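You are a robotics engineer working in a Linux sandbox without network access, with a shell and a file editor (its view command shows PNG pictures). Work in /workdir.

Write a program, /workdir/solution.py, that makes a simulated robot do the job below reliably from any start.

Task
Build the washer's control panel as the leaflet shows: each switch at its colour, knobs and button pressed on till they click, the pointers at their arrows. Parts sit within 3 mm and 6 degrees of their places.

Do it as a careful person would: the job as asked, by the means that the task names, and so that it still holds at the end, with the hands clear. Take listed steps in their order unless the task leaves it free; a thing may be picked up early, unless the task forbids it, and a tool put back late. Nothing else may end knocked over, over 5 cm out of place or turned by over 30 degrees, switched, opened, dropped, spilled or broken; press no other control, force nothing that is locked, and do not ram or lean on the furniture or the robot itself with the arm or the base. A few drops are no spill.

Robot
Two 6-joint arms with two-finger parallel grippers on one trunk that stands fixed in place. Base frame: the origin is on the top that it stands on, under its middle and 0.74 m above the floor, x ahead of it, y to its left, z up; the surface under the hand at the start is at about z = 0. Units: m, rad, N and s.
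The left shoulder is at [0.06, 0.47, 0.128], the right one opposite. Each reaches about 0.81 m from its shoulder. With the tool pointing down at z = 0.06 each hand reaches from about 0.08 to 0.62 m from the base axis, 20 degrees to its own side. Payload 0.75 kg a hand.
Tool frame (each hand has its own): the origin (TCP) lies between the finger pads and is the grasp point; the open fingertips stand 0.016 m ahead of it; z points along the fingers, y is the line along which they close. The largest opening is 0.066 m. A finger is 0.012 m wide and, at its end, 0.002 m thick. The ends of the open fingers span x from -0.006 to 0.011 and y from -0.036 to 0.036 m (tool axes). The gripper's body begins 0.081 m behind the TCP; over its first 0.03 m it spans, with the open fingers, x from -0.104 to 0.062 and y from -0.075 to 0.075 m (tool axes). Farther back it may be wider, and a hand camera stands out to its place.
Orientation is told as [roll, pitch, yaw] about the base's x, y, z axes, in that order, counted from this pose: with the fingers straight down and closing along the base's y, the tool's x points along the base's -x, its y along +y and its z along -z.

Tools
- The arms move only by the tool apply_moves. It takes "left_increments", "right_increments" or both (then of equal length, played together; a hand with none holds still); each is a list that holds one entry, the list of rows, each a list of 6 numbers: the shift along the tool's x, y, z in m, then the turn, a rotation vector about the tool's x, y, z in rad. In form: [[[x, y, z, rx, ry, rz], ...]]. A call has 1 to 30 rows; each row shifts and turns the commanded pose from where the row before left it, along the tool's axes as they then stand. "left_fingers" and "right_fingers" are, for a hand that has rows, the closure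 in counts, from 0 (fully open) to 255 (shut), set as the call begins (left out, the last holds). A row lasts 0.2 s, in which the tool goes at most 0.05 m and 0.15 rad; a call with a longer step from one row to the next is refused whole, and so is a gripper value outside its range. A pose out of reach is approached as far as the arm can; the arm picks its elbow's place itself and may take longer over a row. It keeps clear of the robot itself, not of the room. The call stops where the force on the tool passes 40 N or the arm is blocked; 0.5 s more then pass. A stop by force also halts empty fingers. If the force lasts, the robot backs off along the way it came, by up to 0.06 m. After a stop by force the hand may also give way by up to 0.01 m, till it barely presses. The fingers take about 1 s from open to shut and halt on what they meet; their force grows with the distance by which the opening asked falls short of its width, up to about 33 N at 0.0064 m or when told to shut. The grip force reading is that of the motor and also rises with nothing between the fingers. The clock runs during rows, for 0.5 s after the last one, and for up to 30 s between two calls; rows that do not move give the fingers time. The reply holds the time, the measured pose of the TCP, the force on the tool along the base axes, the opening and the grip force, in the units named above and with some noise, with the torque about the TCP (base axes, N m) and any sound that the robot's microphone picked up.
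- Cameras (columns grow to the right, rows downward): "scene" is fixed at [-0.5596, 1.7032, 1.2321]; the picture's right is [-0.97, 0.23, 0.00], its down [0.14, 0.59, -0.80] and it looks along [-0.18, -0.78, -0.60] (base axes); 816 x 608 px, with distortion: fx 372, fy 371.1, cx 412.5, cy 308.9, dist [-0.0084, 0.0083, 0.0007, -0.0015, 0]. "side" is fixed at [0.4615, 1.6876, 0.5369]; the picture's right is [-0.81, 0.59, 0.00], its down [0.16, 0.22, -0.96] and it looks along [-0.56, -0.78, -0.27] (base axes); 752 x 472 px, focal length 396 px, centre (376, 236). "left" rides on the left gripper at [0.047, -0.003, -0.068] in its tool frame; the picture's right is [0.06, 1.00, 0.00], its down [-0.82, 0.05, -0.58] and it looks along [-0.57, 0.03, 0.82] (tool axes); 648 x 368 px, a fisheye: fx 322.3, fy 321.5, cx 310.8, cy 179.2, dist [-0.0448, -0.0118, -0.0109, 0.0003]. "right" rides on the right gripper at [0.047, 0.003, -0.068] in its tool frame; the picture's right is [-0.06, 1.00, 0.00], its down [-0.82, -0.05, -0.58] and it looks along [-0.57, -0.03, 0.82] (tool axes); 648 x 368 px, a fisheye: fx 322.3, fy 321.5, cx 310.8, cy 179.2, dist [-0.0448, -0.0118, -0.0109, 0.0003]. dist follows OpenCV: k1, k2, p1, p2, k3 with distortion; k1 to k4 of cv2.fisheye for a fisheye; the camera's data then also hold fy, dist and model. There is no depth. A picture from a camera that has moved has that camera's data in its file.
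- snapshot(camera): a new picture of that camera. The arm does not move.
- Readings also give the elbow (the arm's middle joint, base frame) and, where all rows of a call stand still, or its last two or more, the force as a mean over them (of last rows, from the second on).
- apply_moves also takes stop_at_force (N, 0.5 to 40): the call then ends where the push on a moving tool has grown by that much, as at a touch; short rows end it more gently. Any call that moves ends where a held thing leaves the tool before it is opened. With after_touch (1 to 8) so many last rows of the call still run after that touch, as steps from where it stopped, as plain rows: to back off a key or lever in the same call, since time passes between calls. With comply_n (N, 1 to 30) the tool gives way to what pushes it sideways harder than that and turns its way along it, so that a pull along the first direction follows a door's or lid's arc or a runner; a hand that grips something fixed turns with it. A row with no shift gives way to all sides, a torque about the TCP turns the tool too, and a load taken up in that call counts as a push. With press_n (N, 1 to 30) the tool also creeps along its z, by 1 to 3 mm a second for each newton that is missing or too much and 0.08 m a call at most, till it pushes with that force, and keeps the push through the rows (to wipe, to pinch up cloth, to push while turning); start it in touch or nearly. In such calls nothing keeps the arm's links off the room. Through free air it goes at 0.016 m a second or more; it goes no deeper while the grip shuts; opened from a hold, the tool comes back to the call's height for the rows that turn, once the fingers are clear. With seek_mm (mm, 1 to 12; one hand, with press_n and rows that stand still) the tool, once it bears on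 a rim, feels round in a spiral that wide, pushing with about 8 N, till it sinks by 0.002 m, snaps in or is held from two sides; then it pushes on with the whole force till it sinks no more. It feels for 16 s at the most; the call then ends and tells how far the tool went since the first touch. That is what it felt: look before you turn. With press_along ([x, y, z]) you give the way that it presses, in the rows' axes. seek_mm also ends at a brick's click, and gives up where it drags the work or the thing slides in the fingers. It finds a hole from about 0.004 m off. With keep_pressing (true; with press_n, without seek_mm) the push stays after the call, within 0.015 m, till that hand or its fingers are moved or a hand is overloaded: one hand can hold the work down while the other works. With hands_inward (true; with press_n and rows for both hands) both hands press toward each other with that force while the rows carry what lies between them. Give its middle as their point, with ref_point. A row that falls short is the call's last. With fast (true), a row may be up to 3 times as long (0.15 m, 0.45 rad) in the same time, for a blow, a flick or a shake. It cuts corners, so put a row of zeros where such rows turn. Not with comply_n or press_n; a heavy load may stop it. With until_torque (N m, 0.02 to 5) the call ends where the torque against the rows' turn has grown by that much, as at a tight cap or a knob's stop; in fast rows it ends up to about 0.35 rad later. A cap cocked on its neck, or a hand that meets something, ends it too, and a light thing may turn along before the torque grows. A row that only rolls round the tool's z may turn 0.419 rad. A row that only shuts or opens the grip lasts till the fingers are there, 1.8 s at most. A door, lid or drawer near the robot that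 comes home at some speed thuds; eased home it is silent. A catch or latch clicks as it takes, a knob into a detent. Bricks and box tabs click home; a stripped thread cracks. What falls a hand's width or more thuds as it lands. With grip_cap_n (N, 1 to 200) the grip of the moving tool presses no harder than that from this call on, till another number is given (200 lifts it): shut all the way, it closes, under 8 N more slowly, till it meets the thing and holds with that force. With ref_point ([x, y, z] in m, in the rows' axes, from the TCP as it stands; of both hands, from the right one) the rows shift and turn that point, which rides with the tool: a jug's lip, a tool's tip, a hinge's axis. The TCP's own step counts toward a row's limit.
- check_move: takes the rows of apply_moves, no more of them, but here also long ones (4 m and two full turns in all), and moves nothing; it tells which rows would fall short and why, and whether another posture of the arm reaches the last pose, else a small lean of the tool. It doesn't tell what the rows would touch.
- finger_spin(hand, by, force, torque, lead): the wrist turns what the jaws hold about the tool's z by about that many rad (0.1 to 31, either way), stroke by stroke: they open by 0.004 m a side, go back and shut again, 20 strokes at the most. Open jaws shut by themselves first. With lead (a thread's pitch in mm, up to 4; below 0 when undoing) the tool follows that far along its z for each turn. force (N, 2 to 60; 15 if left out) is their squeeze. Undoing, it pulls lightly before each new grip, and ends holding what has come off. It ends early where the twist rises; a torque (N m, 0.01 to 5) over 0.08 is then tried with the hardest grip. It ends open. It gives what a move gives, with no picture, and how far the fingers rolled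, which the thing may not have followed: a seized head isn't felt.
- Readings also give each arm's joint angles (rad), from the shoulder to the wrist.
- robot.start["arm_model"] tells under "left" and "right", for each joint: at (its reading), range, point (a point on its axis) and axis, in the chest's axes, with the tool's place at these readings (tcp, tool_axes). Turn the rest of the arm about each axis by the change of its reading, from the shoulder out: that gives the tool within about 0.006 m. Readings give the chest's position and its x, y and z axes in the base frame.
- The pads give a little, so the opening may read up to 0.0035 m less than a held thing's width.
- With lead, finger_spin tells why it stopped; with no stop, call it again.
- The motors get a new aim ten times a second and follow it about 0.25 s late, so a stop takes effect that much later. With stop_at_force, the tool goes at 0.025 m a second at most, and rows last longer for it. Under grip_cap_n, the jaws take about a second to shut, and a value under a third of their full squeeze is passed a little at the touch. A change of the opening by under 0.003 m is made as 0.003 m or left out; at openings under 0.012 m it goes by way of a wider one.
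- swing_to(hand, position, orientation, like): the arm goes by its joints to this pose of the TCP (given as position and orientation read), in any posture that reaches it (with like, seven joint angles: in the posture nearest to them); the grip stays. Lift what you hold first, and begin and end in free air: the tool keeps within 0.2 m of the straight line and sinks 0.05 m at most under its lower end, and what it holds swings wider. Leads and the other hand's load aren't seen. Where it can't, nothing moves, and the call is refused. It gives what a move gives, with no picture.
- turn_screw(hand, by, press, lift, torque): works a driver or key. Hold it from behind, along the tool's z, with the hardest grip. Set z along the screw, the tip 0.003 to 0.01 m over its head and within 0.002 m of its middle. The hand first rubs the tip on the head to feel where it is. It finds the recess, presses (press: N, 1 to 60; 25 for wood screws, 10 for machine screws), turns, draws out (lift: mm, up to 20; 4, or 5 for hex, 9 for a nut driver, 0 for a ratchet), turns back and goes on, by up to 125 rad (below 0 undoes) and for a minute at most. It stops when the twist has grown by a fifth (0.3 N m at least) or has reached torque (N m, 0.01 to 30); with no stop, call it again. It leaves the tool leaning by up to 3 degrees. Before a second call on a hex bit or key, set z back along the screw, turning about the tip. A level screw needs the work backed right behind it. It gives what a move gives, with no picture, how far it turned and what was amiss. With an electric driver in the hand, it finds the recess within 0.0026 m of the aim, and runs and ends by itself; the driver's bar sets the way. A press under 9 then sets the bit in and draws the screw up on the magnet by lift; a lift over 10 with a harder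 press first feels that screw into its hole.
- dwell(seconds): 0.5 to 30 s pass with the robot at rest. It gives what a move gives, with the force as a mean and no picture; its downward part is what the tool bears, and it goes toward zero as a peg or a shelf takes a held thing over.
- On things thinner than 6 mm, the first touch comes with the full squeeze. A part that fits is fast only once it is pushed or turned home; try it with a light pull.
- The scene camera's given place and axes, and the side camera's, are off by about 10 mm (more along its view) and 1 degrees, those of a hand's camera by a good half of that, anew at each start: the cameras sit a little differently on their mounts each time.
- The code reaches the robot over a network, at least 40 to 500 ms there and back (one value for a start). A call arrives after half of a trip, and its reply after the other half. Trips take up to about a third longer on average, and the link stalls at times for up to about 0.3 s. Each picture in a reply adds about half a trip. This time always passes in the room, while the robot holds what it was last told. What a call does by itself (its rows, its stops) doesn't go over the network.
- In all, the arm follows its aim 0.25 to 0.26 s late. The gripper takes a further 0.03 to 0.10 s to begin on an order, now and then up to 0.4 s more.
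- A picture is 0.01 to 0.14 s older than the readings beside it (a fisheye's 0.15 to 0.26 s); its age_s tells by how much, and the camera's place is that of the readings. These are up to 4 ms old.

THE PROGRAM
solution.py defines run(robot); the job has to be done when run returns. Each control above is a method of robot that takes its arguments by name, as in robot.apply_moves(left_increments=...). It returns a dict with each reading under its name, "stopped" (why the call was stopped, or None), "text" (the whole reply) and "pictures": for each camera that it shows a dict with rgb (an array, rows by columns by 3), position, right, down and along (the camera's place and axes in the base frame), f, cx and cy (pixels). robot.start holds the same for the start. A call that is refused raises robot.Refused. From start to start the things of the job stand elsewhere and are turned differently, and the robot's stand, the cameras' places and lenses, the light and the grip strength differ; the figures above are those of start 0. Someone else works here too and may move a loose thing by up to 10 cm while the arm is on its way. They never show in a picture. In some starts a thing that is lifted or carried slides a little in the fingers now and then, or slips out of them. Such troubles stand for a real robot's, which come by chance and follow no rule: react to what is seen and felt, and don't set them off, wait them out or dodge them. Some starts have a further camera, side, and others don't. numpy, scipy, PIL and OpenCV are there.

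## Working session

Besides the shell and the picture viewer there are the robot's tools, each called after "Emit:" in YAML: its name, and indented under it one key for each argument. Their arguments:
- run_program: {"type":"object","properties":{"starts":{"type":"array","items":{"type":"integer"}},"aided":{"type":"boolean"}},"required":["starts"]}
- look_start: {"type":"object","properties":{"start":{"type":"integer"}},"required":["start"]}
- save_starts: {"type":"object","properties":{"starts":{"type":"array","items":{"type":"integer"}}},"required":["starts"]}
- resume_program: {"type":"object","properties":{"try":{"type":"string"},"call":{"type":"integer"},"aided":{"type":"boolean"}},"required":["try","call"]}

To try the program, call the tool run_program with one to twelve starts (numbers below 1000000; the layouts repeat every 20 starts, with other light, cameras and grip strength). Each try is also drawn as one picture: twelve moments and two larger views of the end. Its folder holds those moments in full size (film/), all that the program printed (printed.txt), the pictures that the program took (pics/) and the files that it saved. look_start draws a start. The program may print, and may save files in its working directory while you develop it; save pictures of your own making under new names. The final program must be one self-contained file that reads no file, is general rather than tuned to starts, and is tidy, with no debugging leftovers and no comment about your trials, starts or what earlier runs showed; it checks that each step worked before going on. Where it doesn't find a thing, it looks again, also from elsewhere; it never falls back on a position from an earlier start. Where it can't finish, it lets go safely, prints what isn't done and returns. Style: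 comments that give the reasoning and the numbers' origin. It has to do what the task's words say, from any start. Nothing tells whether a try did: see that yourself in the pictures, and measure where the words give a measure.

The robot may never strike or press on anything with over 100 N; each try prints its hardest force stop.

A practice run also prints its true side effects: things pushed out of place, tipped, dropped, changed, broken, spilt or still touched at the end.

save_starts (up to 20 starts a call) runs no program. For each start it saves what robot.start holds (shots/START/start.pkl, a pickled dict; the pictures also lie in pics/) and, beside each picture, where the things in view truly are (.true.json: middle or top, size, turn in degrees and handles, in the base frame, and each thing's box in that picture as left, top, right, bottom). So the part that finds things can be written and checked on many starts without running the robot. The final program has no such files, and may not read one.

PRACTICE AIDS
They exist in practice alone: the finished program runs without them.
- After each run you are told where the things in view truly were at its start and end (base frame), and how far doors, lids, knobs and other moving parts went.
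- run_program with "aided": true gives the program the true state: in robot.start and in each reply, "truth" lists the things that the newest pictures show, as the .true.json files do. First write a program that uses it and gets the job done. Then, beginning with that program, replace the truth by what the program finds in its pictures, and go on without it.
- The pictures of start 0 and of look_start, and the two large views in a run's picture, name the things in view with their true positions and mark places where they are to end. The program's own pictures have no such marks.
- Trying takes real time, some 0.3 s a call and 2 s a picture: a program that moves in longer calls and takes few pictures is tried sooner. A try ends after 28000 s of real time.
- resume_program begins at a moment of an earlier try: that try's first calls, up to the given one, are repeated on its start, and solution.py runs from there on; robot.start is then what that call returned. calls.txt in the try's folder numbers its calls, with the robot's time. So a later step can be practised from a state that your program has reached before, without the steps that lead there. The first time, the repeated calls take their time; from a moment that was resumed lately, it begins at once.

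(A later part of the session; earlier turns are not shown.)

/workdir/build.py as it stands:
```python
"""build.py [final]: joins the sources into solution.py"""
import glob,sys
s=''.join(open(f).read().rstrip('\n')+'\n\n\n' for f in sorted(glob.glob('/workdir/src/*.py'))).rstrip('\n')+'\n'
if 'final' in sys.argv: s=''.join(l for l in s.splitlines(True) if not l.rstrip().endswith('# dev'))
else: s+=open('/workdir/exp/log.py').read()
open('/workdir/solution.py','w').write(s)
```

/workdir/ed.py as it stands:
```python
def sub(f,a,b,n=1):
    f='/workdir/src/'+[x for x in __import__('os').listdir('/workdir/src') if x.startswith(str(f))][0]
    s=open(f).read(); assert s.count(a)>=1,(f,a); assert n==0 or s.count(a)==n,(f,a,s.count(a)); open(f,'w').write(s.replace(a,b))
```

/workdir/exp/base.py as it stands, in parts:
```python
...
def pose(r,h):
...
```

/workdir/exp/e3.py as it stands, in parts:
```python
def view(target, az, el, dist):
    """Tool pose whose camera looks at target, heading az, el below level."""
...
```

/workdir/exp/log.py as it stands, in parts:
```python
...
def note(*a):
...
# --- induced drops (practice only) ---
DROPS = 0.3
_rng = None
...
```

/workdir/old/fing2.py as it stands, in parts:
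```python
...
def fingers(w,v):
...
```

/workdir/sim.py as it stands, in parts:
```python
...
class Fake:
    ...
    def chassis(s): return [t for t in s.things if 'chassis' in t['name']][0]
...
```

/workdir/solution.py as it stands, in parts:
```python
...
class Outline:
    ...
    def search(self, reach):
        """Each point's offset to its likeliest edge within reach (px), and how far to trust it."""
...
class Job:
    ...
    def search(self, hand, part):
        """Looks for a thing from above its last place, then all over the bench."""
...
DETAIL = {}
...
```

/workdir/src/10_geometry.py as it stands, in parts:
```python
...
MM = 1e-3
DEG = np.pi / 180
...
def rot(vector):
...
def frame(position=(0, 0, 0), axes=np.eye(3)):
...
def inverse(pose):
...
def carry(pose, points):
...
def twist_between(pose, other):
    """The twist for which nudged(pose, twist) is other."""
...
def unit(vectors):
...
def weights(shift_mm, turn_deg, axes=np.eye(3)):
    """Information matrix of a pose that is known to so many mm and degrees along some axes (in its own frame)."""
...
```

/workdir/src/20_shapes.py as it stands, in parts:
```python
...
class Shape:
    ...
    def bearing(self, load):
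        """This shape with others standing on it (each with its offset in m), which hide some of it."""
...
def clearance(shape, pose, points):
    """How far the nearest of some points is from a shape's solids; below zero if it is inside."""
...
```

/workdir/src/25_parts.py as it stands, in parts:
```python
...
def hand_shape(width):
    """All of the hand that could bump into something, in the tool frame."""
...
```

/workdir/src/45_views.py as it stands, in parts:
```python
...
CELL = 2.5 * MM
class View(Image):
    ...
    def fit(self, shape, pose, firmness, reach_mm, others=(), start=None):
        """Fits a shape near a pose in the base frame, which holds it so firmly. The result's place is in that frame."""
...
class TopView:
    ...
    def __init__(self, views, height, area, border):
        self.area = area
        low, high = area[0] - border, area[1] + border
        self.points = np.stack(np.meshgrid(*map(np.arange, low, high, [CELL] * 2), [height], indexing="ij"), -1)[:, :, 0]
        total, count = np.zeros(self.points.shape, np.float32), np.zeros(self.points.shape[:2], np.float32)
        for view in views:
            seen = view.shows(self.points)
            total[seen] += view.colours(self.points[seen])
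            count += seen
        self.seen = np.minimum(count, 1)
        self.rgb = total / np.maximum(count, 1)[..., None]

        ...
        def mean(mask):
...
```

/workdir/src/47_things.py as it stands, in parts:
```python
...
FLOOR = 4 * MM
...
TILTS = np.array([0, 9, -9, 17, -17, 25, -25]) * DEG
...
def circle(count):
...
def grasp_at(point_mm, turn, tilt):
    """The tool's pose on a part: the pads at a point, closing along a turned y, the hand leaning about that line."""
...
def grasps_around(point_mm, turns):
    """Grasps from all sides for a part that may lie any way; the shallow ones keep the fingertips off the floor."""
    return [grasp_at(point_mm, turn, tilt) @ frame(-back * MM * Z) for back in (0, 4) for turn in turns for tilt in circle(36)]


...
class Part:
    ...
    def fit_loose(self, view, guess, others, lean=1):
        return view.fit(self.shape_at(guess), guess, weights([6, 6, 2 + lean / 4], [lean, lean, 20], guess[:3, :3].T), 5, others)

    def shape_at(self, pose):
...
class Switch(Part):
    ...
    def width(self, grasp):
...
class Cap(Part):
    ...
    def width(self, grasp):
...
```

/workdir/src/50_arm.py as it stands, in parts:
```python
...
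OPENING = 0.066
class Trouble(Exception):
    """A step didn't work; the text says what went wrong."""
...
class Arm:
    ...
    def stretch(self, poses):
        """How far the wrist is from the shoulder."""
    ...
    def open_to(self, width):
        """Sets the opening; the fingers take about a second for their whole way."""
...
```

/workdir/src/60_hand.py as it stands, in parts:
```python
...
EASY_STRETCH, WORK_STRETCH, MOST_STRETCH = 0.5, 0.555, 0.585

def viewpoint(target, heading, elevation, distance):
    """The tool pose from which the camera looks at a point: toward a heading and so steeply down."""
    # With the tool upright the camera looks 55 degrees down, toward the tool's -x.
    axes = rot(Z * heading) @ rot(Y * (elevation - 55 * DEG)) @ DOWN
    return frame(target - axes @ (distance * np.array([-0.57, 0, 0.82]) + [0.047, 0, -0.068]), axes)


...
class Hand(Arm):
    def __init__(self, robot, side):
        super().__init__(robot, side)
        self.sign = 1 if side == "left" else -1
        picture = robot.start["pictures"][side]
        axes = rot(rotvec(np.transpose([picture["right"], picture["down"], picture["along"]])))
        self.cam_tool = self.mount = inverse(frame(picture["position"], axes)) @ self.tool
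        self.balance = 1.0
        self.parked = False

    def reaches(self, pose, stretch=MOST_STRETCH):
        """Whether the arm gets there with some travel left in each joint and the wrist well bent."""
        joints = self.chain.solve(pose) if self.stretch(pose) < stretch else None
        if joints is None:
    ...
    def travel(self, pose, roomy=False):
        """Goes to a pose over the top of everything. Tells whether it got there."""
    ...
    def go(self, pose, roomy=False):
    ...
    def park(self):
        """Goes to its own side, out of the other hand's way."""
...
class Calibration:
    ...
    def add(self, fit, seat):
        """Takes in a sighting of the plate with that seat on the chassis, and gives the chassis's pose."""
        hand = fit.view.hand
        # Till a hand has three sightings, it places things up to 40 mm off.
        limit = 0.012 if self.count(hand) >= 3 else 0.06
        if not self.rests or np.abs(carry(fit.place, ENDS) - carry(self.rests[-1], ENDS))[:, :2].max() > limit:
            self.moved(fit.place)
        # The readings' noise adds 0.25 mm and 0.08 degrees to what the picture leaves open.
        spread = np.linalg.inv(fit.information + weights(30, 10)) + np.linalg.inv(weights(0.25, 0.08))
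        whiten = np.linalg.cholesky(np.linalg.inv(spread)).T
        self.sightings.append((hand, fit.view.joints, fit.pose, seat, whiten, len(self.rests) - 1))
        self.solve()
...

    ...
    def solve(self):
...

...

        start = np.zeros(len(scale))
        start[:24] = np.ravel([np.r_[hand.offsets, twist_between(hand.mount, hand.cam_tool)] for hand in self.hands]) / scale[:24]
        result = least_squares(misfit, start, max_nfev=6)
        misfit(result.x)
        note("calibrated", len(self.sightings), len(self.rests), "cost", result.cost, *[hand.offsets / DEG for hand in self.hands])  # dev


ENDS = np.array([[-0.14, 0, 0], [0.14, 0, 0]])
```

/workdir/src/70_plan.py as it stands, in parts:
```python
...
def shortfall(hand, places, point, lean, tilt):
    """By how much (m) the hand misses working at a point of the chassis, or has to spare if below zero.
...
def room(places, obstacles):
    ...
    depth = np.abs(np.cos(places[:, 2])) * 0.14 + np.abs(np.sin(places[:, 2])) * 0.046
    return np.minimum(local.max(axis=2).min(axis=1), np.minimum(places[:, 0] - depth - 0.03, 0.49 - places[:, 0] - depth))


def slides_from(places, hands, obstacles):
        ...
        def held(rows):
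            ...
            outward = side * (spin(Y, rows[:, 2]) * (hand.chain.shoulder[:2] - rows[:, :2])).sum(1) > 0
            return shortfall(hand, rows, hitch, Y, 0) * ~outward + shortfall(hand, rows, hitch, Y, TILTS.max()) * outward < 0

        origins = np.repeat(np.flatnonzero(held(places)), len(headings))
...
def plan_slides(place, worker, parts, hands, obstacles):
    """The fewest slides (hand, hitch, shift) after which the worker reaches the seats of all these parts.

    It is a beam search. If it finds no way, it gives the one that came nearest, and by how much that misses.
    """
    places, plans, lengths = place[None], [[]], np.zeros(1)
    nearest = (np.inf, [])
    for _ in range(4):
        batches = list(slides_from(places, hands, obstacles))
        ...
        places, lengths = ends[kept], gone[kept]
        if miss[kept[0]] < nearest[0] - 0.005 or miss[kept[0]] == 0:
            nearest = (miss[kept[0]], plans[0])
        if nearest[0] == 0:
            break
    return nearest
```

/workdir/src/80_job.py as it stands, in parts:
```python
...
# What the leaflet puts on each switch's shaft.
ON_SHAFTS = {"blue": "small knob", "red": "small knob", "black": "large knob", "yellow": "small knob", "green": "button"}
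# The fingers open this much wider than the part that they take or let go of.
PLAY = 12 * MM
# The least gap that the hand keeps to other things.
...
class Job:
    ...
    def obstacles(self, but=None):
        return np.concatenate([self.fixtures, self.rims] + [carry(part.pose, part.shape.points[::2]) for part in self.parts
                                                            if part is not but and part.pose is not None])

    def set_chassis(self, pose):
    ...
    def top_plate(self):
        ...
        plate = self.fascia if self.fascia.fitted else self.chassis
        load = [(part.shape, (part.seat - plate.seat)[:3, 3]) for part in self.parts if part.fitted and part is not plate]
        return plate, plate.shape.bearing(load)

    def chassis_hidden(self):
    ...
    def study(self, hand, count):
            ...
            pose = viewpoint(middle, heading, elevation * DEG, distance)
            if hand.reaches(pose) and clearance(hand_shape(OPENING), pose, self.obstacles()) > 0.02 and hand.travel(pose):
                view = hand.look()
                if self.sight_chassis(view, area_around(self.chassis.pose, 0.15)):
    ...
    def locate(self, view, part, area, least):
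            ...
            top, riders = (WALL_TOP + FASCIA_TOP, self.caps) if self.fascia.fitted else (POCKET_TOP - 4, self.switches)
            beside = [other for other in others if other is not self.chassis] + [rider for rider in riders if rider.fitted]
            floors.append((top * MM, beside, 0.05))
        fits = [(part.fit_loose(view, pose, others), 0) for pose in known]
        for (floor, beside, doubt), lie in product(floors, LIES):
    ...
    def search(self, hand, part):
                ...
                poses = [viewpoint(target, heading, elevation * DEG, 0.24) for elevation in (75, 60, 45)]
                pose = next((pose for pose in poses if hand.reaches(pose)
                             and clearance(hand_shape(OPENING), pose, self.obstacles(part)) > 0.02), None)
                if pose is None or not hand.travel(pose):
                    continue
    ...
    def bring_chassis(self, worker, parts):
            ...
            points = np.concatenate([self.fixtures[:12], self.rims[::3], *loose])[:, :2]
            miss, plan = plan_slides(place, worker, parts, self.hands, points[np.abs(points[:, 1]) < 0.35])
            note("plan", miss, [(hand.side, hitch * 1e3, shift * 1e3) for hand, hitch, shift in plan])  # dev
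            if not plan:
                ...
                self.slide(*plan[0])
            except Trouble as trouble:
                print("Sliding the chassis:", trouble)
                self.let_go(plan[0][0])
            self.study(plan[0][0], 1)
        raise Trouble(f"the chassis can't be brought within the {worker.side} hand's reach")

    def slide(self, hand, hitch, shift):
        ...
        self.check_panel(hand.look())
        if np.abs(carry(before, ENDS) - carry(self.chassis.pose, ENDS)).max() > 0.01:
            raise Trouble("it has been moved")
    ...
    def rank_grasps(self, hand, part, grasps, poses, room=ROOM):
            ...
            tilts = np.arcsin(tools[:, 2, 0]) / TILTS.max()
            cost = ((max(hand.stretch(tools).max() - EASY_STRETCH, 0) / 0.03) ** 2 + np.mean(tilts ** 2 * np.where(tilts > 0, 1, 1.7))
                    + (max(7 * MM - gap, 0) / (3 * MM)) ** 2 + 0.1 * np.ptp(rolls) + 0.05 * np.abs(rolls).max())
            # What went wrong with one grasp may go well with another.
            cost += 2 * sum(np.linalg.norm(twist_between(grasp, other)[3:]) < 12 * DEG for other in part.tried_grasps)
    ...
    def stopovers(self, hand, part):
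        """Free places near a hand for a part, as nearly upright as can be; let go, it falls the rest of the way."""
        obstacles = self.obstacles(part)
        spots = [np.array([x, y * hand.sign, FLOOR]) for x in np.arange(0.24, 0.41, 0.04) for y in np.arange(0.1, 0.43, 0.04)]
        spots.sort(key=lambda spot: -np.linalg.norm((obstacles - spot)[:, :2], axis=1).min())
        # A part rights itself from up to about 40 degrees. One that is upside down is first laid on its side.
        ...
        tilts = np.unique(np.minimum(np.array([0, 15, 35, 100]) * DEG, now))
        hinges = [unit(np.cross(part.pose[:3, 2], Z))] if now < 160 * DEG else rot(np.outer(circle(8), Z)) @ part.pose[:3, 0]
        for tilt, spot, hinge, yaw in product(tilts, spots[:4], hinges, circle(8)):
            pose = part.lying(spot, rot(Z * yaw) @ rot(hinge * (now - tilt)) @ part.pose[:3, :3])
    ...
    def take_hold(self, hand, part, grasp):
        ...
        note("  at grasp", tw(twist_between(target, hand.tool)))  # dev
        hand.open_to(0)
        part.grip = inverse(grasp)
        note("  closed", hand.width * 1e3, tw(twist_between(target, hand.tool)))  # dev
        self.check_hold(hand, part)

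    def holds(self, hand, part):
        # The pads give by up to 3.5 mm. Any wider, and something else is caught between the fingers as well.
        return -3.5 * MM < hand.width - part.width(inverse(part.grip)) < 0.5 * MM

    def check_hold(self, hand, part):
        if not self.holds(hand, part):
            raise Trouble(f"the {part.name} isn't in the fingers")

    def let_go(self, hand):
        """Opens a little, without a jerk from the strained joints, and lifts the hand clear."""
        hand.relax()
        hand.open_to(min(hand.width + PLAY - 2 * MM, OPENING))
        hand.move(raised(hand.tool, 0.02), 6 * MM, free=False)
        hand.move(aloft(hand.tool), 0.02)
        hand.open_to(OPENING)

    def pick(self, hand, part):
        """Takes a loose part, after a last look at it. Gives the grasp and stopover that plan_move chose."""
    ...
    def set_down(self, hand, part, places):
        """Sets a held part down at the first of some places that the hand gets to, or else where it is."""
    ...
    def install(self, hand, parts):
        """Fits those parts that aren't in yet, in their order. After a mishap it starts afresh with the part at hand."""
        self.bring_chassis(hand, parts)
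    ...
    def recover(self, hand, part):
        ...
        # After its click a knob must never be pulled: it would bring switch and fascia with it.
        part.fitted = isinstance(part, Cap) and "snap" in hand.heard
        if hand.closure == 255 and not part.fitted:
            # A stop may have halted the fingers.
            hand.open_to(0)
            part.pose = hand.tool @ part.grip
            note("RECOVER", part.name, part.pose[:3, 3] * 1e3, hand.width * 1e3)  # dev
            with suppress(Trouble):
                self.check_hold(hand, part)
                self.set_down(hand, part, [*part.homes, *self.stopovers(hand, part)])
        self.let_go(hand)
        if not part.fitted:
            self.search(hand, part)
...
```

```bash
cd /workdir && cat src/20_shapes.py src/25_parts.py src/40_edges.py
```

```text
# ---------------------------------------------------------------------------
# Shapes: what a part's edges look like from a given side
# ---------------------------------------------------------------------------

# A cue is a mix of the white-balanced red, green and blue that is greater inside a
# part than around it. The colours' mixes are near zero on wood, so shadows hardly show.
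CUES = {
    "any": (0, 0, 0),
    "red": (0.9, -1.1, 0),
    "green": (-1.2, 1.2, 0),
    "blue": (-0.4, -0.4, 0.9),
    "yellow": (0.35, 0.35, -0.95),
    "teal": (-1.0, 0.5, 0.5),
    "grey": (-1.3, -0.3, 2.0),
    "beige": (-4.0, 6.8, -2.8),
    "black": (-0.33, -0.34, -0.33),
    "white": (0.33, 0.34, 0.33),
}
CUE_INDEX = {name: index for index, name in enumerate(CUES)}
CUE_MIX = np.array(list(CUES.values()), np.float32)


class Shape:
    """Edge points with the two faces that meet there, and convex solids that hide things.

    Lengths are given in mm and kept in m. An edge counts where it is an outline (one of its
    faces is seen) and, if it is sharp, also where both are.
    """

    def __init__(self, spacing=1.5):
        self.spacing = spacing
        self.rows = []
        self.solids = []
        self.corners = np.zeros((0, 3))

    def point(self, place, face, other, cue, sharp):
        self.rows.append([*place, *unit(face), *unit(other), CUE_INDEX[cue], sharp])

    def edge(self, start, end, face, other, cue, sharp=True, count=None):
        start, end = np.array(start, float), np.array(end, float)
        length = np.linalg.norm(end - start)
        # Corners are blurred round, so the points keep 0.8 mm away from them.
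        spare = min(0.8 / length, 0.4)
        count = count or max(2, round(length / self.spacing))
        for share in np.linspace(spare, 1 - spare, count):
            self.point(start + share * (end - start), face, other, cue, sharp)

    def trace(self, corners, z, cue, count=None):
        """A line of edges on a level face, with the colour on its left."""
        for start, end in zip(corners, corners[1:]):
            out = 0.01 * unit([end[1] - start[1], start[0] - end[0], 0])
            self.edge([*start, z], [*end, z], Z + out, -Z + out, cue, count=count)

    def mark(self, corners, z, cue, count=None):
        """A flat patch of colour; its corners run anticlockwise."""
        self.trace(corners + corners[:1], z, cue, count)

    def spot(self, middle, radius, z, cue, count=16):
        """A round mark or hole in a top face."""
        for angle in np.arange(count) * 2 * np.pi / count:
            out = rot(Z * angle) @ X
            self.point([*middle, z] + radius * out, Z + 0.01 * out, -Z + 0.01 * out, cue, True)

    def solid(self, corners):
        corners = np.array(corners) * MM
        self.corners = np.concatenate([self.corners, corners])
        self.solids.append(np.unique(ConvexHull(corners).equations.round(7), axis=0))

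    def block(self, low, high):
        self.solid([[x, y, z] for x in (low[0], high[0]) for y in (low[1], high[1])
                    for z in (low[2], high[2])])

    def box(self, low, high, cue, foot=True, count=None):
        self.block(low, high)
        bounds = np.array([low, high], float)
        for along in range(3):
            first, second = (along + 1) % 3, (along + 2) % 3
            for i in (0, 1):
                for j in (0, 1):
                    ends = bounds.copy()
                    ends[:, first], ends[:, second] = bounds[i, first], bounds[j, second]
                    if foot or ends[:, 2].max() > low[2]:
                        self.edge(*ends, np.eye(3)[first] * (2 * i - 1),
                                  np.eye(3)[second] * (2 * j - 1), cue, count=count)

    def rim(self, middle, radius, z, face, cue, count, sharp=True):
        for angle in np.arange(count) * 2 * np.pi / count:
            out = rot(Z * angle) @ X
            self.point([*middle, z] + radius * out, out, face, cue, sharp)

    def barrel(self, middle, radii, heights, cue, count):
        """The side of an upright cylinder or cone, as 36 flats of which only the outline counts."""
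        slope = (radii[0] - radii[1]) / (heights[1] - heights[0])
        corners = []
        for angle in np.arange(36) * 10 * DEG:
            out = rot(Z * angle) @ X
            ends = [[*middle, z] + r * out for r, z in zip(radii, heights)]
            faces = [rot(Z * (angle + side * 5 * DEG)) @ [1, 0, slope] for side in (-1, 1)]
            if count:
                self.edge(*ends, *faces, cue, sharp=False, count=count)
            corners += ends
        self.solid(np.reshape(corners, (36, 2, 3))[::3].reshape(-1, 3))

    def bearing(self, load):
        """This shape with others standing on it (each with its offset in m), which hide some of it."""
        result = copy(self)
        result.solids = self.solids + [np.c_[planes[:, :3], planes[:, 3] - planes[:, :3] @ offset]
                                       for other, offset in load for planes in other.solids]
        return result

    def done(self):
        rows = np.array(self.rows).reshape(-1, 11)
        self.points, self.face, self.other = rows[:, :3] * MM, rows[:, 3:6], rows[:, 6:9]
        self.cue, self.sharp = rows[:, 9].astype(int), rows[:, 10] > 0
        self.tangent = unit(np.cross(self.face, self.other))
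        self.outward = unit(self.face + self.other)
        return self


def clearance(shape, pose, points):
    """How far the nearest of some points is from a shape's solids; below zero if it is inside."""
    points = carry(inverse(pose), points)
    return min((points @ planes[:, :3].T + planes[:, 3]).max(axis=1).min() for planes in shape.solids)


def hidden(eye, points, solids, grow):
    """Which points a convex solid, grown by so much, hides from the eye (all in one frame)."""
    result = np.zeros(len(points), bool)
    rays = points - eye
    for planes in solids:
        start = planes[:, :3] @ eye + planes[:, 3] - grow
        rate = rays @ planes[:, :3].T
        crossing = -start / np.where(np.abs(rate) < 1e-12, 1e-12, rate)
        enters = np.where(rate < 0, crossing, 0).max(axis=1)
        leaves = np.where(rate >= 0, crossing, 1).min(axis=1)
        result |= enters < np.minimum(leaves, 1)
    return result


# ---------------------------------------------------------------------------
# The parts, in mm, as measured from close views. Each frame lies under the middle of the part,
# z up and y toward the panel's back: the side of the terminals, the lip and the arrows.
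# ---------------------------------------------------------------------------

SLOTS = {"blue": -100, "red": -48, "black": 8, "yellow": 63, "green": 108}
PLATE_TOP, POCKET_TOP, WALL_TOP, PIN_X = 7, 15, 34, 132
SWITCH_TOP, SHAFT_TOP = 23.2, 43
FASCIA_TOP, LIP_Y, LIP_TOP = 3, 39, 20.4
# Radius, height and bevel of what goes on the shafts.
CAPS = {"small knob": (14.5, 20, 2), "large knob": (18.5, 20, 2), "button": (11, 16, 1.6)}


def switch_half_width(colour):
    return 9.8 if colour == "green" else 13.85


def chassis_shape():
    shape = Shape()
    for colour, x in SLOTS.items():
        half = switch_half_width(colour) + 0.4
        shape.mark([(x - half, -39.9), (x + half, -39.9), (x + half, -22), (x - half, -22)],
                   PLATE_TOP, colour, count=12)
        # The pocket's walls shine along their tops; the back wall has a gap for the terminals.
        half += 3.4
        shape.trace([(x - 8, 15.7), (x - half, 15.7), (x - half, -15.7), (x + half, -15.7),
                     (x + half, 15.7), (x + 8, 15.7)], POCKET_TOP, "white")
        shape.block((x - half, -15.7, PLATE_TOP), (x + half, 15.7, POCKET_TOP))
    for side in (-1, 1):
        shape.edge((-136, side * 45.8, PLATE_TOP), (136, side * 45.8, PLATE_TOP), Z, side * Y, "grey", count=80)
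        near, far = sorted([side * 127.3, side * 137.7])
        shape.box((near, -39.7, PLATE_TOP), (far, 39.7, WALL_TOP), "grey", foot=False, count=16)
        shape.barrel((side * PIN_X, 0), (3, 3), (WALL_TOP + 1, 40), "any", 4)
    return shape.done()


def switch_shape(colour):
    shape = Shape()
    half = switch_half_width(colour)
    shape.box((-half, -11.9, 0), (half, 11.9, SWITCH_TOP), colour, count=14)
    shape.barrel((0, 0), (4.45, 4.45), (SWITCH_TOP, 29.4), "any", 2)
    shape.rim((0, 0), 4.45, SWITCH_TOP, -Z, "any", 14, sharp=False)
    shape.barrel((0, 0), (2.95, 2.95), (30, SHAFT_TOP - 2), "any", 8)
    shape.rim((0, 0), 2.2, SHAFT_TOP - 0.3, Z, "any", 12, sharp=False)
    shape.trace([(6.2, 13), (6.2, 22.3), (-6.2, 22.3), (-6.2, 13)], 3.3, "yellow")
    return shape.done()


def fascia_shape():
    shape = Shape(spacing=3)
    for colour, x in SLOTS.items():
        shape.spot((x, 0), 5.6, FASCIA_TOP, "any", 12)
        if colour != "green":
            shape.mark([(x, 20.55), (x + 3.05, 27.85), (x - 3.05, 27.85)], FASCIA_TOP, "teal", count=3)
    end, front, back, lip = 139.8, -42.2, 41.8, 36.2
    for side in (-1, 1):
        x = side * end
        shape.spot((side * PIN_X, 0), 3.75, FASCIA_TOP, "any", 8)
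        shape.edge((x, front, FASCIA_TOP), (x, lip, FASCIA_TOP), Z, side * X, "grey", sharp=False)
        shape.edge((x, front, 0), (x, back, 0), -Z, side * X, "grey", sharp=False)
        shape.edge((x, lip, FASCIA_TOP), (x, lip, LIP_TOP), -Y, side * X, "grey", sharp=False)
        shape.edge((x, back, 0), (x, back, LIP_TOP), Y, side * X, "grey", sharp=False)
    for y, z, face, other in [(front, FASCIA_TOP, Z, -Y), (front, 0, -Z, -Y), (lip, LIP_TOP, Z, -Y),
                              (back, LIP_TOP, Z, Y), (back, 0, -Z, Y)]:
        shape.edge((-end, y, z), (end, y, z), face, other, "grey", sharp=z == LIP_TOP)
    shape.block((-end, front, 0), (end, back, FASCIA_TOP))
    shape.block((-end, lip, 0), (end, back, LIP_TOP))
    return shape.done()


def cap_shape(kind, cue):
    shape = Shape()
    radius, height, bevel = CAPS[kind]
    shape.barrel((0, 0), (radius, radius), (0, height - bevel), cue, 10)
    shape.barrel((0, 0), (radius, radius - bevel), (height - bevel, height), cue, 0)
    for angle in np.arange(60) * 6 * DEG:
        out = rot(Z * angle) @ X
        shape.point(radius * out, out, -Z, cue, True)
        shape.point(radius * out + (height - bevel) * Z, out, out + Z, cue, True)
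        # The button's top is rounded into its bevel.
        shape.point((radius - bevel) * out + height * Z, out + Z, Z, cue, kind != "button")
    if kind != "button":
        shape.mark([(-1.55, 1), (1.55, 1), (1.55, radius - 1), (-1.55, radius - 1)], height + 0.3, "teal")
    return shape.done()


def fingers_shape(width):
    """The fingers in the tool frame: the edges that the hand's camera sees of them, and their bulk."""
    shape = Shape()
    for side in (-1, 1):
        def place(x, y, z):
            return np.array([x - 0.7, side * (width / MM / 2 + y), z])

        for start, end, out, count in [((-1, -0.26, 16), (9, -0.26, 16), Z, 10),
                                       ((-0.93, 0, 16), (-18.3, 4.63, -34), -side * Y, 30),
                                       ((9.26, 2.25, 16), (16.4, 16.85, -19), X + side * Y + Z, 25)]:
            start, end = place(*start), place(*end)
            along, toward = unit(end - start), np.array([47, 0, -68]) - start
            toward = unit(toward - along * (toward @ along))
            aside = np.cross(along, toward)
            aside *= 0.01 * np.sign(aside @ out)
            shape.edge(start, end, toward + aside, -toward + aside, "black", count=count)
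        shape.solid([place(*corner) for corner in [
            (-1, -0.3, 16), (9.3, -0.3, 16), (9.3, 2.3, 16), (-1, 2.3, 16), (-30, 7.5, -68), (18, 5, -40),
            (20, 24, -36), (10, 45, -75), (-30, 45, -75)]])
        shape.solid([place(x, y, z) for y in (4, 26)
                     for x, z in [(10, -36), (21, -39), (25, -44), (25, -52), (20, -60), (10, -75)]])
    return shape.done()


@lru_cache
def hand_shape(width):
    """All of the hand that could bump into something, in the tool frame."""
    shape = fingers_shape(width)
    shape.block((-104, -75, -111), (62, 75, -81))
    shape.block((-125, -75, -160), (75, 75, -111))
    # The camera's housing, taken as 40 mm across.
    shape.block((30, -24, -90), (66, 24, -56))
    return shape


# ---------------------------------------------------------------------------
# Fitting a shape to the edges in a picture
# ---------------------------------------------------------------------------

class Lens:
    """OpenCV's fisheye model."""

    def __init__(self, picture):
        self.focal = np.array([picture["f"], picture["fy"]])
        self.centre = np.array([picture["cx"], picture["cy"]])
        self.k = np.array(picture["dist"])

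    def stretch(self, angle):
        square = angle * angle
        return 1 + square * (self.k[0] + square * (self.k[1] + square * (self.k[2] + square * self.k[3])))

    def pixels(self, points):
        aside = np.hypot(points[..., 0], points[..., 1]) + 1e-12
        # The model folds back beyond 1.3 rad, which lies outside the picture.
        angle = np.minimum(np.arctan2(aside, points[..., 2]), 1.3)
        return points[..., :2] * (angle * self.stretch(angle) / aside)[..., None] * self.focal + self.centre

    def rays(self, pixels):
        flat = (np.asarray(pixels, float) - self.centre) / self.focal
        radius = np.linalg.norm(flat, axis=-1) + 1e-12
        angle = radius
        for _ in range(12):
            angle = np.minimum(radius / self.stretch(angle), 1.3)
        return np.concatenate([flat * (np.sin(angle) / radius)[..., None], np.cos(angle)[..., None]], -1)


class Image:
    """A hand camera's picture, with the things that are known to stand in its way."""

    def __init__(self, picture, balance=1.0):
        self.lens = Lens(picture)
        self.rgb = (picture["rgb"] * balance).astype(np.float32)
        self.smooth = cv2.GaussianBlur(self.rgb, (0, 0), 0.7)
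        self.screens = []

    def inside(self, pixels, margin=3):
        height, width = self.rgb.shape[:2]
        # The lens's image circle has a radius of about 322 px.
        return ((np.linalg.norm(pixels - self.lens.centre, axis=-1) < 305 - margin)
                & (pixels[..., 0] > margin) & (pixels[..., 0] < width - 1 - margin)
                & (pixels[..., 1] > margin) & (pixels[..., 1] < height - 1 - margin))

    def clear(self, points, screens=()):
        """Which points (camera frame) lie in the picture and behind no screen (pose, shape, margin)."""
        seen = self.inside(self.lens.pixels(points))
        for pose, shape, margin in [*self.screens, *screens]:
            back = inverse(pose)
            seen[seen] = ~hidden(back[:3, 3], carry(back, points[seen]), shape.solids, margin)
        return seen

    def sample(self, pixels):
        grid = pixels.reshape(-1, 1, 2).astype(np.float32)
        # remap takes at most 32767 rows at a time.
        parts = [cv2.remap(self.smooth, grid[i:i + 30000], None, cv2.INTER_LINEAR,
                           borderMode=cv2.BORDER_REPLICATE) for i in range(0, len(grid), 30000)]
        return np.concatenate(parts or [np.zeros(0)]).reshape(*pixels.shape[:-1], 3)


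class Outline:
    """The edge points of a shape that the camera sees at a pose, and the picture across them."""

    def __init__(self, image, shape, pose, screens=()):
        self.image = image
        eye = inverse(pose)[:3, 3]
        toward = unit(eye - shape.points)
        facing = np.stack([(toward * shape.face).sum(1), (toward * shape.other).sum(1)])
        both = facing.min(0) > 0
        # A face that is seen almost edge-on puts two edges too close to tell apart.
        index = np.flatnonzero((facing.max(0) > 0) & (~both | shape.sharp & (facing.min(0) > 0.12)))
        index = index[image.clear(carry(pose, shape.points[index]), screens)]
        index = index[~hidden(eye, shape.points[index], shape.solids, -0.3 * MM)]
        self.index = index
        self.points = shape.points[index]
        self.cue = np.where(both[index], 0, shape.cue[index])
        self.pixels = self.project(pose, self.points)
        along = self.project(pose, self.points + 0.1 * MM * shape.tangent[index]) - self.pixels
        # Far or foreshortened points crowd together and tell less each.
        self.share = np.minimum(np.linalg.norm(along, axis=1) * 10 * shape.spacing / 3, 1)
        self.along = unit(along)
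        normal = self.along[:, ::-1] * [1, -1]
        out = self.project(pose, self.points + 0.1 * MM * shape.outward[index]) - self.pixels
        self.normal = normal * np.where((normal * out).sum(1) < 0, -1, 1)[:, None]

    def project(self, pose, points):
        return self.image.lens.pixels(carry(pose, points))

    def contrast(self, offsets):
        """The step across each edge at these offsets (px), as a share of the local brightness."""
        middle = self.pixels[:, None] + offsets[None, :, None] * self.normal[:, None]
        sides = [sum(self.image.sample(middle + side * self.normal[:, None] + slide * self.along[:, None])
                     for slide in (-1.2, 0, 1.2)) / 3 for side in (-1, 1)]
        step = sides[0] - sides[1]
        cued = np.einsum("nkc,nc->nk", step, CUE_MIX[self.cue])
        step = np.where(self.cue[:, None] == 0, np.linalg.norm(step, axis=2) / 1.7, cued)
        light = (sides[0] + sides[1]).mean(axis=(1, 2)) / 2
        return step / (light[:, None] + 25)

    def search(self, reach):
        """Each point's offset to its likeliest edge within reach (px), and how far to trust it."""
        offsets = np.arange(-reach - 0.5, reach + 0.6, 0.5)
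        step = self.contrast(offsets)
        inner = step[:, 1:-1]
        peak = (inner >= step[:, :-2]) & (inner > step[:, 2:]) & (inner > 0.025)
        worth = np.where(peak, np.sqrt(np.abs(inner)) / (1 + (offsets[1:-1] / reach) ** 2), 0)
        best = worth.argmax(axis=1) + 1
        rows = np.arange(len(best))
        before, top, after = step[rows, best - 1], step[rows, best], step[rows, best + 1]
        between = np.clip((before - after) / (2 * (before - 2 * top + after) - 1e-9), -1, 1)
        trust = np.where(peak.any(axis=1), np.minimum(top / 0.1, 1), 0)
        return offsets[best] + 0.5 * between, trust * self.share

    def jacobian(self, pose):
        """How far each point moves along its normal as the pose is nudged."""
        moved = [self.project(nudged(pose, 1e-5 * axis), self.points) for axis in np.eye(6)]
        return np.stack([((pixels - self.pixels) * self.normal).sum(1) for pixels in moved], 1) / 1e-5


class Fit:
    """A shape's pose in the camera frame, drawn to the picture's edges and held by a prior.

    match is the share of the expected edges that was found, size how much edge that is, and
    information what the picture alone tells about the pose.
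    """

    def __init__(self, image, shape, pose, prior, prior_weights, reaches=(8, 5, 3, 2, 2), screens=()):
        self.pose, self.match, self.size = pose, 0.0, 0.0
        self.information = np.zeros((6, 6))
        for reach in reaches:
            outline = Outline(image, shape, self.pose, screens)
            if len(outline.points) < 8:
                self.match = self.size = 0.0
                return
            offset, trust = outline.search(reach)
            jacobian = outline.jacobian(self.pose)
            away = twist_between(self.pose, prior)
            twist = np.zeros(6)
            # Neighbouring points share their errors, so each counts as 1 px off or more.
            noise = max(1.0, reach / 2.5)
            for scale in np.array([0.8, 0.5, 0.35, 0.3, 0.3]) * reach:
                left = offset - jacobian @ twist
                weight = trust / (1 + (left / scale) ** 2) ** 2 / noise ** 2
                self.information = jacobian.T * weight @ jacobian
                twist = np.linalg.solve(self.information + prior_weights,
                                        jacobian.T @ (weight * offset) + prior_weights @ away)
            self.pose = nudged(self.pose, twist)
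            self.size = (trust * np.exp(-(offset - jacobian @ twist) ** 2 / 2)).sum()
            self.match = self.size / outline.share.sum()

    @property
    def worth(self):
        """The match, marked down where little of the shape is in view."""
        return self.match * self.size / (self.size + 10)
```

```bash
cd /workdir && cat > lint.py <<'EOF'
import ast,re,collections,builtins
s=open('solution.py').read(); t=ast.parse(s)
for i,l in enumerate(s.splitlines(),1):
    if len(l)>120: print('long',i,len(l),l.strip()[:70])
    if l!=l.rstrip(): print('trailing',i)
    if re.search(r'note\(|note_|DETAIL|Recorder|truth|# dev',l): print('dev',i,l)
loads=collections.Counter(n.id for n in ast.walk(t) if isinstance(n,ast.Name) and isinstance(n.ctx,ast.Load))
attrs=collections.Counter(n.attr for n in ast.walk(t) if isinstance(n,ast.Attribute) and isinstance(n.ctx,ast.Load))
for n in ast.walk(t):
    if isinstance(n,(ast.FunctionDef,ast.ClassDef)) and not loads[n.name] and not attrs[n.name] and not n.name.startswith('__'): print('unused def',n.name)
    if isinstance(n,ast.Attribute) and isinstance(n.ctx,ast.Store) and not attrs[n.attr]: print('unused attr',n.attr,n.lineno)
    if isinstance(n,(ast.Import,ast.ImportFrom)):
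        for a in n.names:
            if not loads[(a.asname or a.name)]: print('unused import',a.name)
for n in t.body:
    if isinstance(n,ast.Assign):
        for m in ast.walk(n.targets[0]):
            if isinstance(m,ast.Name) and not loads[m.id]: print('unused const',m.id)
for f in ast.walk(t):
    if isinstance(f,ast.FunctionDef):
        L={n.id for n in ast.walk(f) if isinstance(n,ast.Name) and isinstance(n.ctx,ast.Load)}
        for n in ast.walk(f):
            if isinstance(n,ast.Name) and isinstance(n.ctx,ast.Store) and n.id not in L and n.id!='_': print('unused local',f.name,n.id)
        for a in f.args.args:
            if a.arg not in L and a.arg!='self': print('unused arg',f.name,a.arg)
defined={n.id for n in ast.walk(t) if isinstance(n,ast.Name) and isinstance(n.ctx,ast.Store)}|{n.name for n in ast.walk(t) if isinstance(n,(ast.FunctionDef,ast.ClassDef,ast.ExceptHandler))}|{n.arg for n in ast.walk(t) if isinstance(n,ast.arg)}|{a.asname or a.name for n in ast.walk(t) if isinstance(n,(ast.Import,ast.ImportFrom)) for a in n.names}|set(dir(builtins))
print('undefined',set(loads)-defined, 'lines',len(s.splitlines()))
EOF
python3 build.py final && python3 lint.py; head -c 600 solution.py
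```

```text
long 569 121 self.points = np.stack(np.meshgrid(*map(np.arange, low, high, [CELL] *
long 649 127 return [grasp_at(point_mm, turn, tilt) @ frame(-back * MM * Z) for bac
long 698 129 return view.fit(self.shape_at(guess), guess, weights([6, 6, 2 + lean /
long 1226 130 start[:24] = np.ravel([np.r_[hand.offsets, twist_between(hand.mount, h
long 1289 122 return np.minimum(local.max(axis=2).min(axis=1), np.minimum(places[:, 
long 1303 125 return shortfall(hand, rows, hitch, Y, 0) * ~outward + shortfall(hand,
long 1351 121 ON_SHAFTS = {"blue": "small knob", "red": "small knob", "black": "larg
long 1413 123 return np.concatenate([self.fixtures, self.rims] + [carry(part.pose, p
long 1424 122 load = [(part.shape, (part.seat - plate.seat)[:3, 3]) for part in self
long 1479 122 if hand.reaches(pose) and clearance(hand_shape(OPENING), pose, self.ob
long 1498 123 beside = [other for other in others if other is not self.chassis] + [r
long 1624 134 cost = ((max(hand.stretch(tools).max() - EASY_STRETCH, 0) / 0.03) ** 2
long 1634 126 spots = [np.array([x, y * hand.sign, FLOOR]) for x in np.arange(0.24, 
long 1639 125 hinges = [unit(np.cross(part.pose[:3, 2], Z))] if now < 160 * DEG else
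long 1736 121 """Fits those parts that aren't in yet, in their order. After a mishap
unused def run
unused attr index 433
unused arg width grasp
unused arg width grasp
unused arg guesses floor
unused arg width grasp
unused local bring_chassis miss
undefined set() lines 1941
from contextlib import suppress
from copy import copy
from functools import lru_cache
from itertools import accumulate, permutations, product

import cv2
import numpy as np
from scipy.optimize import least_squares
from scipy.spatial import ConvexHull
from scipy.spatial.transform import Rotation

MM = 1e-3
DEG = np.pi / 180
X, Y, Z = np.eye(3)


# ---------------------------------------------------------------------------
# Frames: 4 x 4 matrices. a_b maps coordinates in frame b to frame a.
# ---------------------------------------------------------------------------

def rot(vector):
    retur
```

```bash
cd /workdir && python3 - <<'EOF'
from ed import sub
sub(10,'''from contextlib import suppress
''','''"""Builds the washer's control panel: five switches, the fascia, four knobs and the start button.

The parts fit with about 1 mm of play, while the hands are read several millimetres and degrees
off. So the program goes by the hands' cameras alone, and by what they show side by side:

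1. Every thing has a model of its edges, which is fitted to a picture to get its pose.
2. Sightings of the chassis from several sides give each arm's joint offsets.
3. The chassis is slid to where the arm whose parts come next reaches all their seats.
4. Each part is looked at just before it is taken, and again in the fingers, in one picture with
   the panel under it. It is then eased down; how deep it gets tells the rim from the seat.
5. A part counts as fitted once it is seen in its seat or, a knob, once its click is heard. After
   any mishap the part and the panel are looked for anew, and the step is done again.
"""

from contextlib import suppress
''')
sub(40,'''        self.index = index
''','')
sub(45,'''        low, high = area[0] - border, area[1] + border
        self.points = np.stack(np.meshgrid(*map(np.arange, low, high, [CELL] * 2), [height], indexing="ij"), -1)[:, :, 0]
''','''        xs, ys = (np.arange(low - border, high + border, CELL) for low, high in area.T)
        self.points = np.stack(np.meshgrid(xs, ys, [height], indexing="ij"), -1)[:, :, 0]
''')
sub(47,'''    return [grasp_at(point_mm, turn, tilt) @ frame(-back * MM * Z) for back in (0, 4) for turn in turns for tilt in circle(36)]
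''','''    return [grasp_at(point_mm, turn, tilt) @ frame(-back * MM * Z)
            for back, turn, tilt in product((0, 4), turns, circle(36))]
''')
sub(47,'''        return view.fit(self.shape_at(guess), guess, weights([6, 6, 2 + lean / 4], [lean, lean, 20], guess[:3, :3].T), 5, others)
''','''        firmness = weights([6, 6, 2 + lean / 4], [lean, lean, 20], guess[:3, :3].T)
        return view.fit(self.shape_at(guess), guess, firmness, 5, others)
''')
sub(60,'''        start = np.zeros(len(scale))
        start[:24] = np.ravel([np.r_[hand.offsets, twist_between(hand.mount, hand.cam_tool)] for hand in self.hands]) / scale[:24]
        result = least_squares(misfit, start, max_nfev=6)
''','''        known = [np.r_[hand.offsets, twist_between(hand.mount, hand.cam_tool)] for hand in self.hands]
        result = least_squares(misfit, np.r_[np.ravel(known), np.zeros(4 * len(guesses))] / scale, max_nfev=6)
        # This leaves the hands and the rests at the best values.
''')
sub(60,'''

ENDS = np.array([[-0.14, 0, 0], [0.14, 0, 0]])
''','')
sub(60,'''def viewpoint(''','''def moved_by(pose, other):
    """How far the chassis's ends lie apart on the bench between two of its poses."""
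    return np.abs(carry(pose - other, [[-0.14, 0, 0], [0.14, 0, 0]]))[:, :2].max()


def viewpoint(''')
sub(60,'''np.abs(carry(fit.place, ENDS) - carry(self.rests[-1], ENDS))[:, :2].max() > limit''','''moved_by(fit.place, self.rests[-1]) > limit''')
sub(80,'''np.abs(carry(before, ENDS) - carry(self.chassis.pose, ENDS)).max() > 0.01''','''moved_by(before, self.chassis.pose) > 0.01''')
sub(70,'''    return np.minimum(local.max(axis=2).min(axis=1), np.minimum(places[:, 0] - depth - 0.03, 0.49 - places[:, 0] - depth))
''','''    return np.min([local.max(axis=2).min(axis=1), places[:, 0] - depth - 0.03, 0.49 - places[:, 0] - depth], axis=0)
''')
sub(70,'''            return shortfall(hand, rows, hitch, Y, 0) * ~outward + shortfall(hand, rows, hitch, Y, TILTS.max()) * outward < 0
''','''            return np.where(outward, *(shortfall(hand, rows, hitch, Y, tilt) for tilt in (TILTS.max(), 0))) < 0
''')
sub(70,'''    It is a beam search. If it finds no way, it gives the one that came nearest, and by how much that misses.
''','''    It is a beam search. If it finds no way, it gives the one that came nearest.
''')
sub(70,'''    nearest = (np.inf, [])
''','''    best, least = [], np.inf
''')
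sub(70,'''        if miss[kept[0]] < nearest[0] - 0.005 or miss[kept[0]] == 0:
            nearest = (miss[kept[0]], plans[0])
        if nearest[0] == 0:
            break
    return nearest
''','''        if miss[kept[0]] == 0:
            return plans[0]
        if miss[kept[0]] < least - 0.005:
            best, least = plans[0], miss[kept[0]]
    return best
''')
sub(80,'''            miss, plan = plan_slides(''','''            plan = plan_slides(''')
sub(80,'''note("plan", miss, ''','''note("plan", ''')
sub(80,'''ON_SHAFTS = {"blue": "small knob", "red": "small knob", "black": "large knob", "yellow": "small knob", "green": "button"}
''','''ON_SHAFTS = {"blue": "small knob", "red": "small knob", "black": "large knob", "yellow": "small knob",
             "green": "button"}
''')
sub(80,'''        return np.concatenate([self.fixtures, self.rims] + [carry(part.pose, part.shape.points[::2]) for part in self.parts
                                                            if part is not but and part.pose is not None])
''','''        parts = [part for part in self.parts if part is not but and part.pose is not None]
        return np.concatenate([self.fixtures, self.rims] + [carry(part.pose, part.shape.points[::2]) for part in parts])

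    def can_go(self, hand, pose, but=None):
        """Whether the open hand reaches a pose with 20 mm of room around it."""
        return hand.reaches(pose) and clearance(hand_shape(OPENING), pose, self.obstacles(but)) > 0.02
''')
sub(80,'''        load = [(part.shape, (part.seat - plate.seat)[:3, 3]) for part in self.parts if part.fitted and part is not plate]
        return plate, plate.shape.bearing(load)
''','''        load = [part for part in self.parts if part.fitted and part is not plate]
        return plate, plate.shape.bearing([(part.shape, (part.seat - plate.seat)[:3, 3]) for part in load])
''')
sub(80,'''            if hand.reaches(pose) and clearance(hand_shape(OPENING), pose, self.obstacles()) > 0.02 and hand.travel(pose):
''','''            if self.can_go(hand, pose) and hand.travel(pose):
''')
sub(80,'''                pose = next((pose for pose in poses if hand.reaches(pose)
                             and clearance(hand_shape(OPENING), pose, self.obstacles(part)) > 0.02), None)
''','''                pose = next((pose for pose in poses if self.can_go(hand, pose, part)), None)
''')
sub(80,'''            beside = [other for other in others if other is not self.chassis] + [rider for rider in riders if rider.fitted]
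            floors.append((top * MM, beside, 0.05))
''','''            loose = [other for other in others if other is not self.chassis]
            floors.append((top * MM, loose + [rider for rider in riders if rider.fitted], 0.05))
''')
sub(80,'''            cost = ((max(hand.stretch(tools).max() - EASY_STRETCH, 0) / 0.03) ** 2 + np.mean(tilts ** 2 * np.where(tilts > 0, 1, 1.7))
                    + (max(7 * MM - gap, 0) / (3 * MM)) ** 2 + 0.1 * np.ptp(rolls) + 0.05 * np.abs(rolls).max())
''','''            cost = (np.mean(tilts ** 2 * np.where(tilts > 0, 1, 1.7))
                    + (max(hand.stretch(tools).max() - EASY_STRETCH, 0) / 0.03) ** 2
                    + (max(7 * MM - gap, 0) / (3 * MM)) ** 2 + 0.1 * np.ptp(rolls) + 0.05 * np.abs(rolls).max())
''')
sub(80,'''        spots = [np.array([x, y * hand.sign, FLOOR]) for x in np.arange(0.24, 0.41, 0.04) for y in np.arange(0.1, 0.43, 0.04)]
''','''        spots = [np.array([x, y * hand.sign, FLOOR])
                 for x in np.arange(0.24, 0.41, 0.04) for y in np.arange(0.1, 0.43, 0.04)]
''')
sub(80,'''        hinges = [unit(np.cross(part.pose[:3, 2], Z))] if now < 160 * DEG else rot(np.outer(circle(8), Z)) @ part.pose[:3, 0]
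''','''        hinges = [unit(np.cross(part.pose[:3, 2], Z))] if now < 160 * DEG else rot(np.outer(circle(8), Z)) @ X
''')
sub(80,'''"""Fits those parts that aren't in yet, in their order. After a mishap it starts afresh with the part at hand."""''','''"""Fits those parts that aren't in yet, in their order. After a mishap it starts afresh with that part."""''')
sub(80,'''    except Trouble as trouble:
        print("Stopped:", trouble)
    for hand in job.hands:
        with suppress(Trouble):
            hand.park()
''','''    except (Trouble, robot.Refused) as trouble:
        print("Stopped:", trouble)
    for hand in job.hands:
        with suppress(Trouble, robot.Refused):
            job.unload(hand)
            hand.park()
''')
sub(80,'''        part.fitted = isinstance(part, Cap) and "snap" in hand.heard
        if hand.closure == 255 and not part.fitted:
            # A stop may have halted the fingers.
            hand.open_to(0)
            part.pose = hand.tool @ part.grip
            note("RECOVER", part.name, part.pose[:3, 3] * 1e3, hand.width * 1e3)  # dev
            with suppress(Trouble):
                self.check_hold(hand, part)
                self.set_down(hand, part, [*part.homes, *self.stopovers(hand, part)])
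        self.let_go(hand)
''','''        part.fitted = isinstance(part, Cap) and "snap" in hand.heard
        self.unload(hand)
''')
sub(80,'''    def pick(self, hand, part):''','''    def unload(self, hand):
        """Empties a hand after a mishap. A loose part that it still holds is set down first."""
        part = hand.load
        if part is not None and not part.fitted:
            # A stop may have halted the fingers.
            hand.open_to(0)
            part.pose = hand.tool @ part.grip
            note("RECOVER", part.name, part.pose[:3, 3] * 1e3, hand.width * 1e3)  # dev
            with suppress(Trouble):
                self.check_hold(hand, part)
                self.set_down(hand, part, [*part.homes, *self.stopovers(hand, part)])
        if not hand.parked:
            self.let_go(hand)

    def pick(self, hand, part):''')
sub(80,'''        hand.open_to(0)
        part.grip = inverse(grasp)
''','''        hand.open_to(0)
        hand.load, part.grip = part, inverse(grasp)
''')
sub(80,'''        hand.open_to(min(hand.width + PLAY - 2 * MM, OPENING))
''','''        hand.open_to(min(hand.width + PLAY - 2 * MM, OPENING))
        hand.load = None
''')
sub(60,'''        self.parked = False

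    def reaches''','''        self.parked = False
        # The part that the fingers were last shut on, till they let go.
        self.load = None

    def reaches''')
sub(80,'''        if not self.holds(hand, part):
            raise Trouble(f"the {part.name} isn't in the fingers")
''','''        # The pads give by up to 3.5 mm. Any wider, and something else is caught between the fingers as well.
        if not -3.5 * MM < hand.width - part.width(inverse(part.grip)) < 0.5 * MM:
            raise Trouble(f"the {part.name} isn't in the fingers")
''')
sub(80,'''    def holds(self, hand, part):
        # The pads give by up to 3.5 mm. Any wider, and something else is caught between the fingers as well.
        return -3.5 * MM < hand.width - part.width(inverse(part.grip)) < 0.5 * MM

''','')
EOF
grep -n "holds(" src/*.py; python3 build.py final && python3 lint.py; grep -n "def let_go" -A10 src/80_job.py
```

```text
unused def run
unused arg width grasp
unused arg width grasp
unused arg guesses floor
unused arg width grasp
undefined set() lines 1971
350:    def let_go(self, hand):
351-        """Opens a little, without a jerk from the strained joints, and lifts the hand clear."""
352-        hand.relax()
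353-        hand.open_to(min(hand.width + PLAY - 2 * MM, OPENING))
354-        hand.load = None
355-        hand.move(raised(hand.tool, 0.02), 6 * MM, free=False)
356-        hand.move(aloft(hand.tool), 0.02)
357-        hand.open_to(OPENING)
358-
359-    def unload(self, hand):
360-        """Empties a hand after a mishap. A loose part that it still holds is set down first."""
```

```bash
cd /workdir && python3 - <<'EOF'
from ed import sub
sub(80,'''        if not hand.parked:
            self.let_go(hand)
''','''        self.let_go(hand)
''')
sub(80,'''            job.unload(hand)
            hand.park()
''','''            if hand.load is not None:
                job.unload(hand)
            hand.park()
''')
EOF
sed -i 's/^DROPS = 0.3/DROPS = 0.0/' exp/log.py; python3 build.py && (timeout 500 python3 sim.py 2 > /tmp/a.txt 2>&1 & timeout 500 python3 sim.py 11 > /tmp/b.txt 2>&1; wait); tail -n 5 /tmp/a.txt /tmp/b.txt; cp -r src old/src_013
```

```text
==> /tmp/a.txt <==
The panel is built.
2 time 978.7999999999956 pictures 68 cpu 116.549784939

==> /tmp/b.txt <==
The panel is built.
11 time 939.1999999999962 pictures 67 cpu 126.443444502
```

```bash
cd /workdir && python3 build.py final && python3 lint.py && cp solution.py old/final_013.py && md5sum solution.py
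```

```text
unused def run
unused arg width grasp
unused arg width grasp
unused arg guesses floor
unused arg width grasp
undefined set() lines 1971
5fd656fbc9139666378fd497f7e79008  solution.py
```

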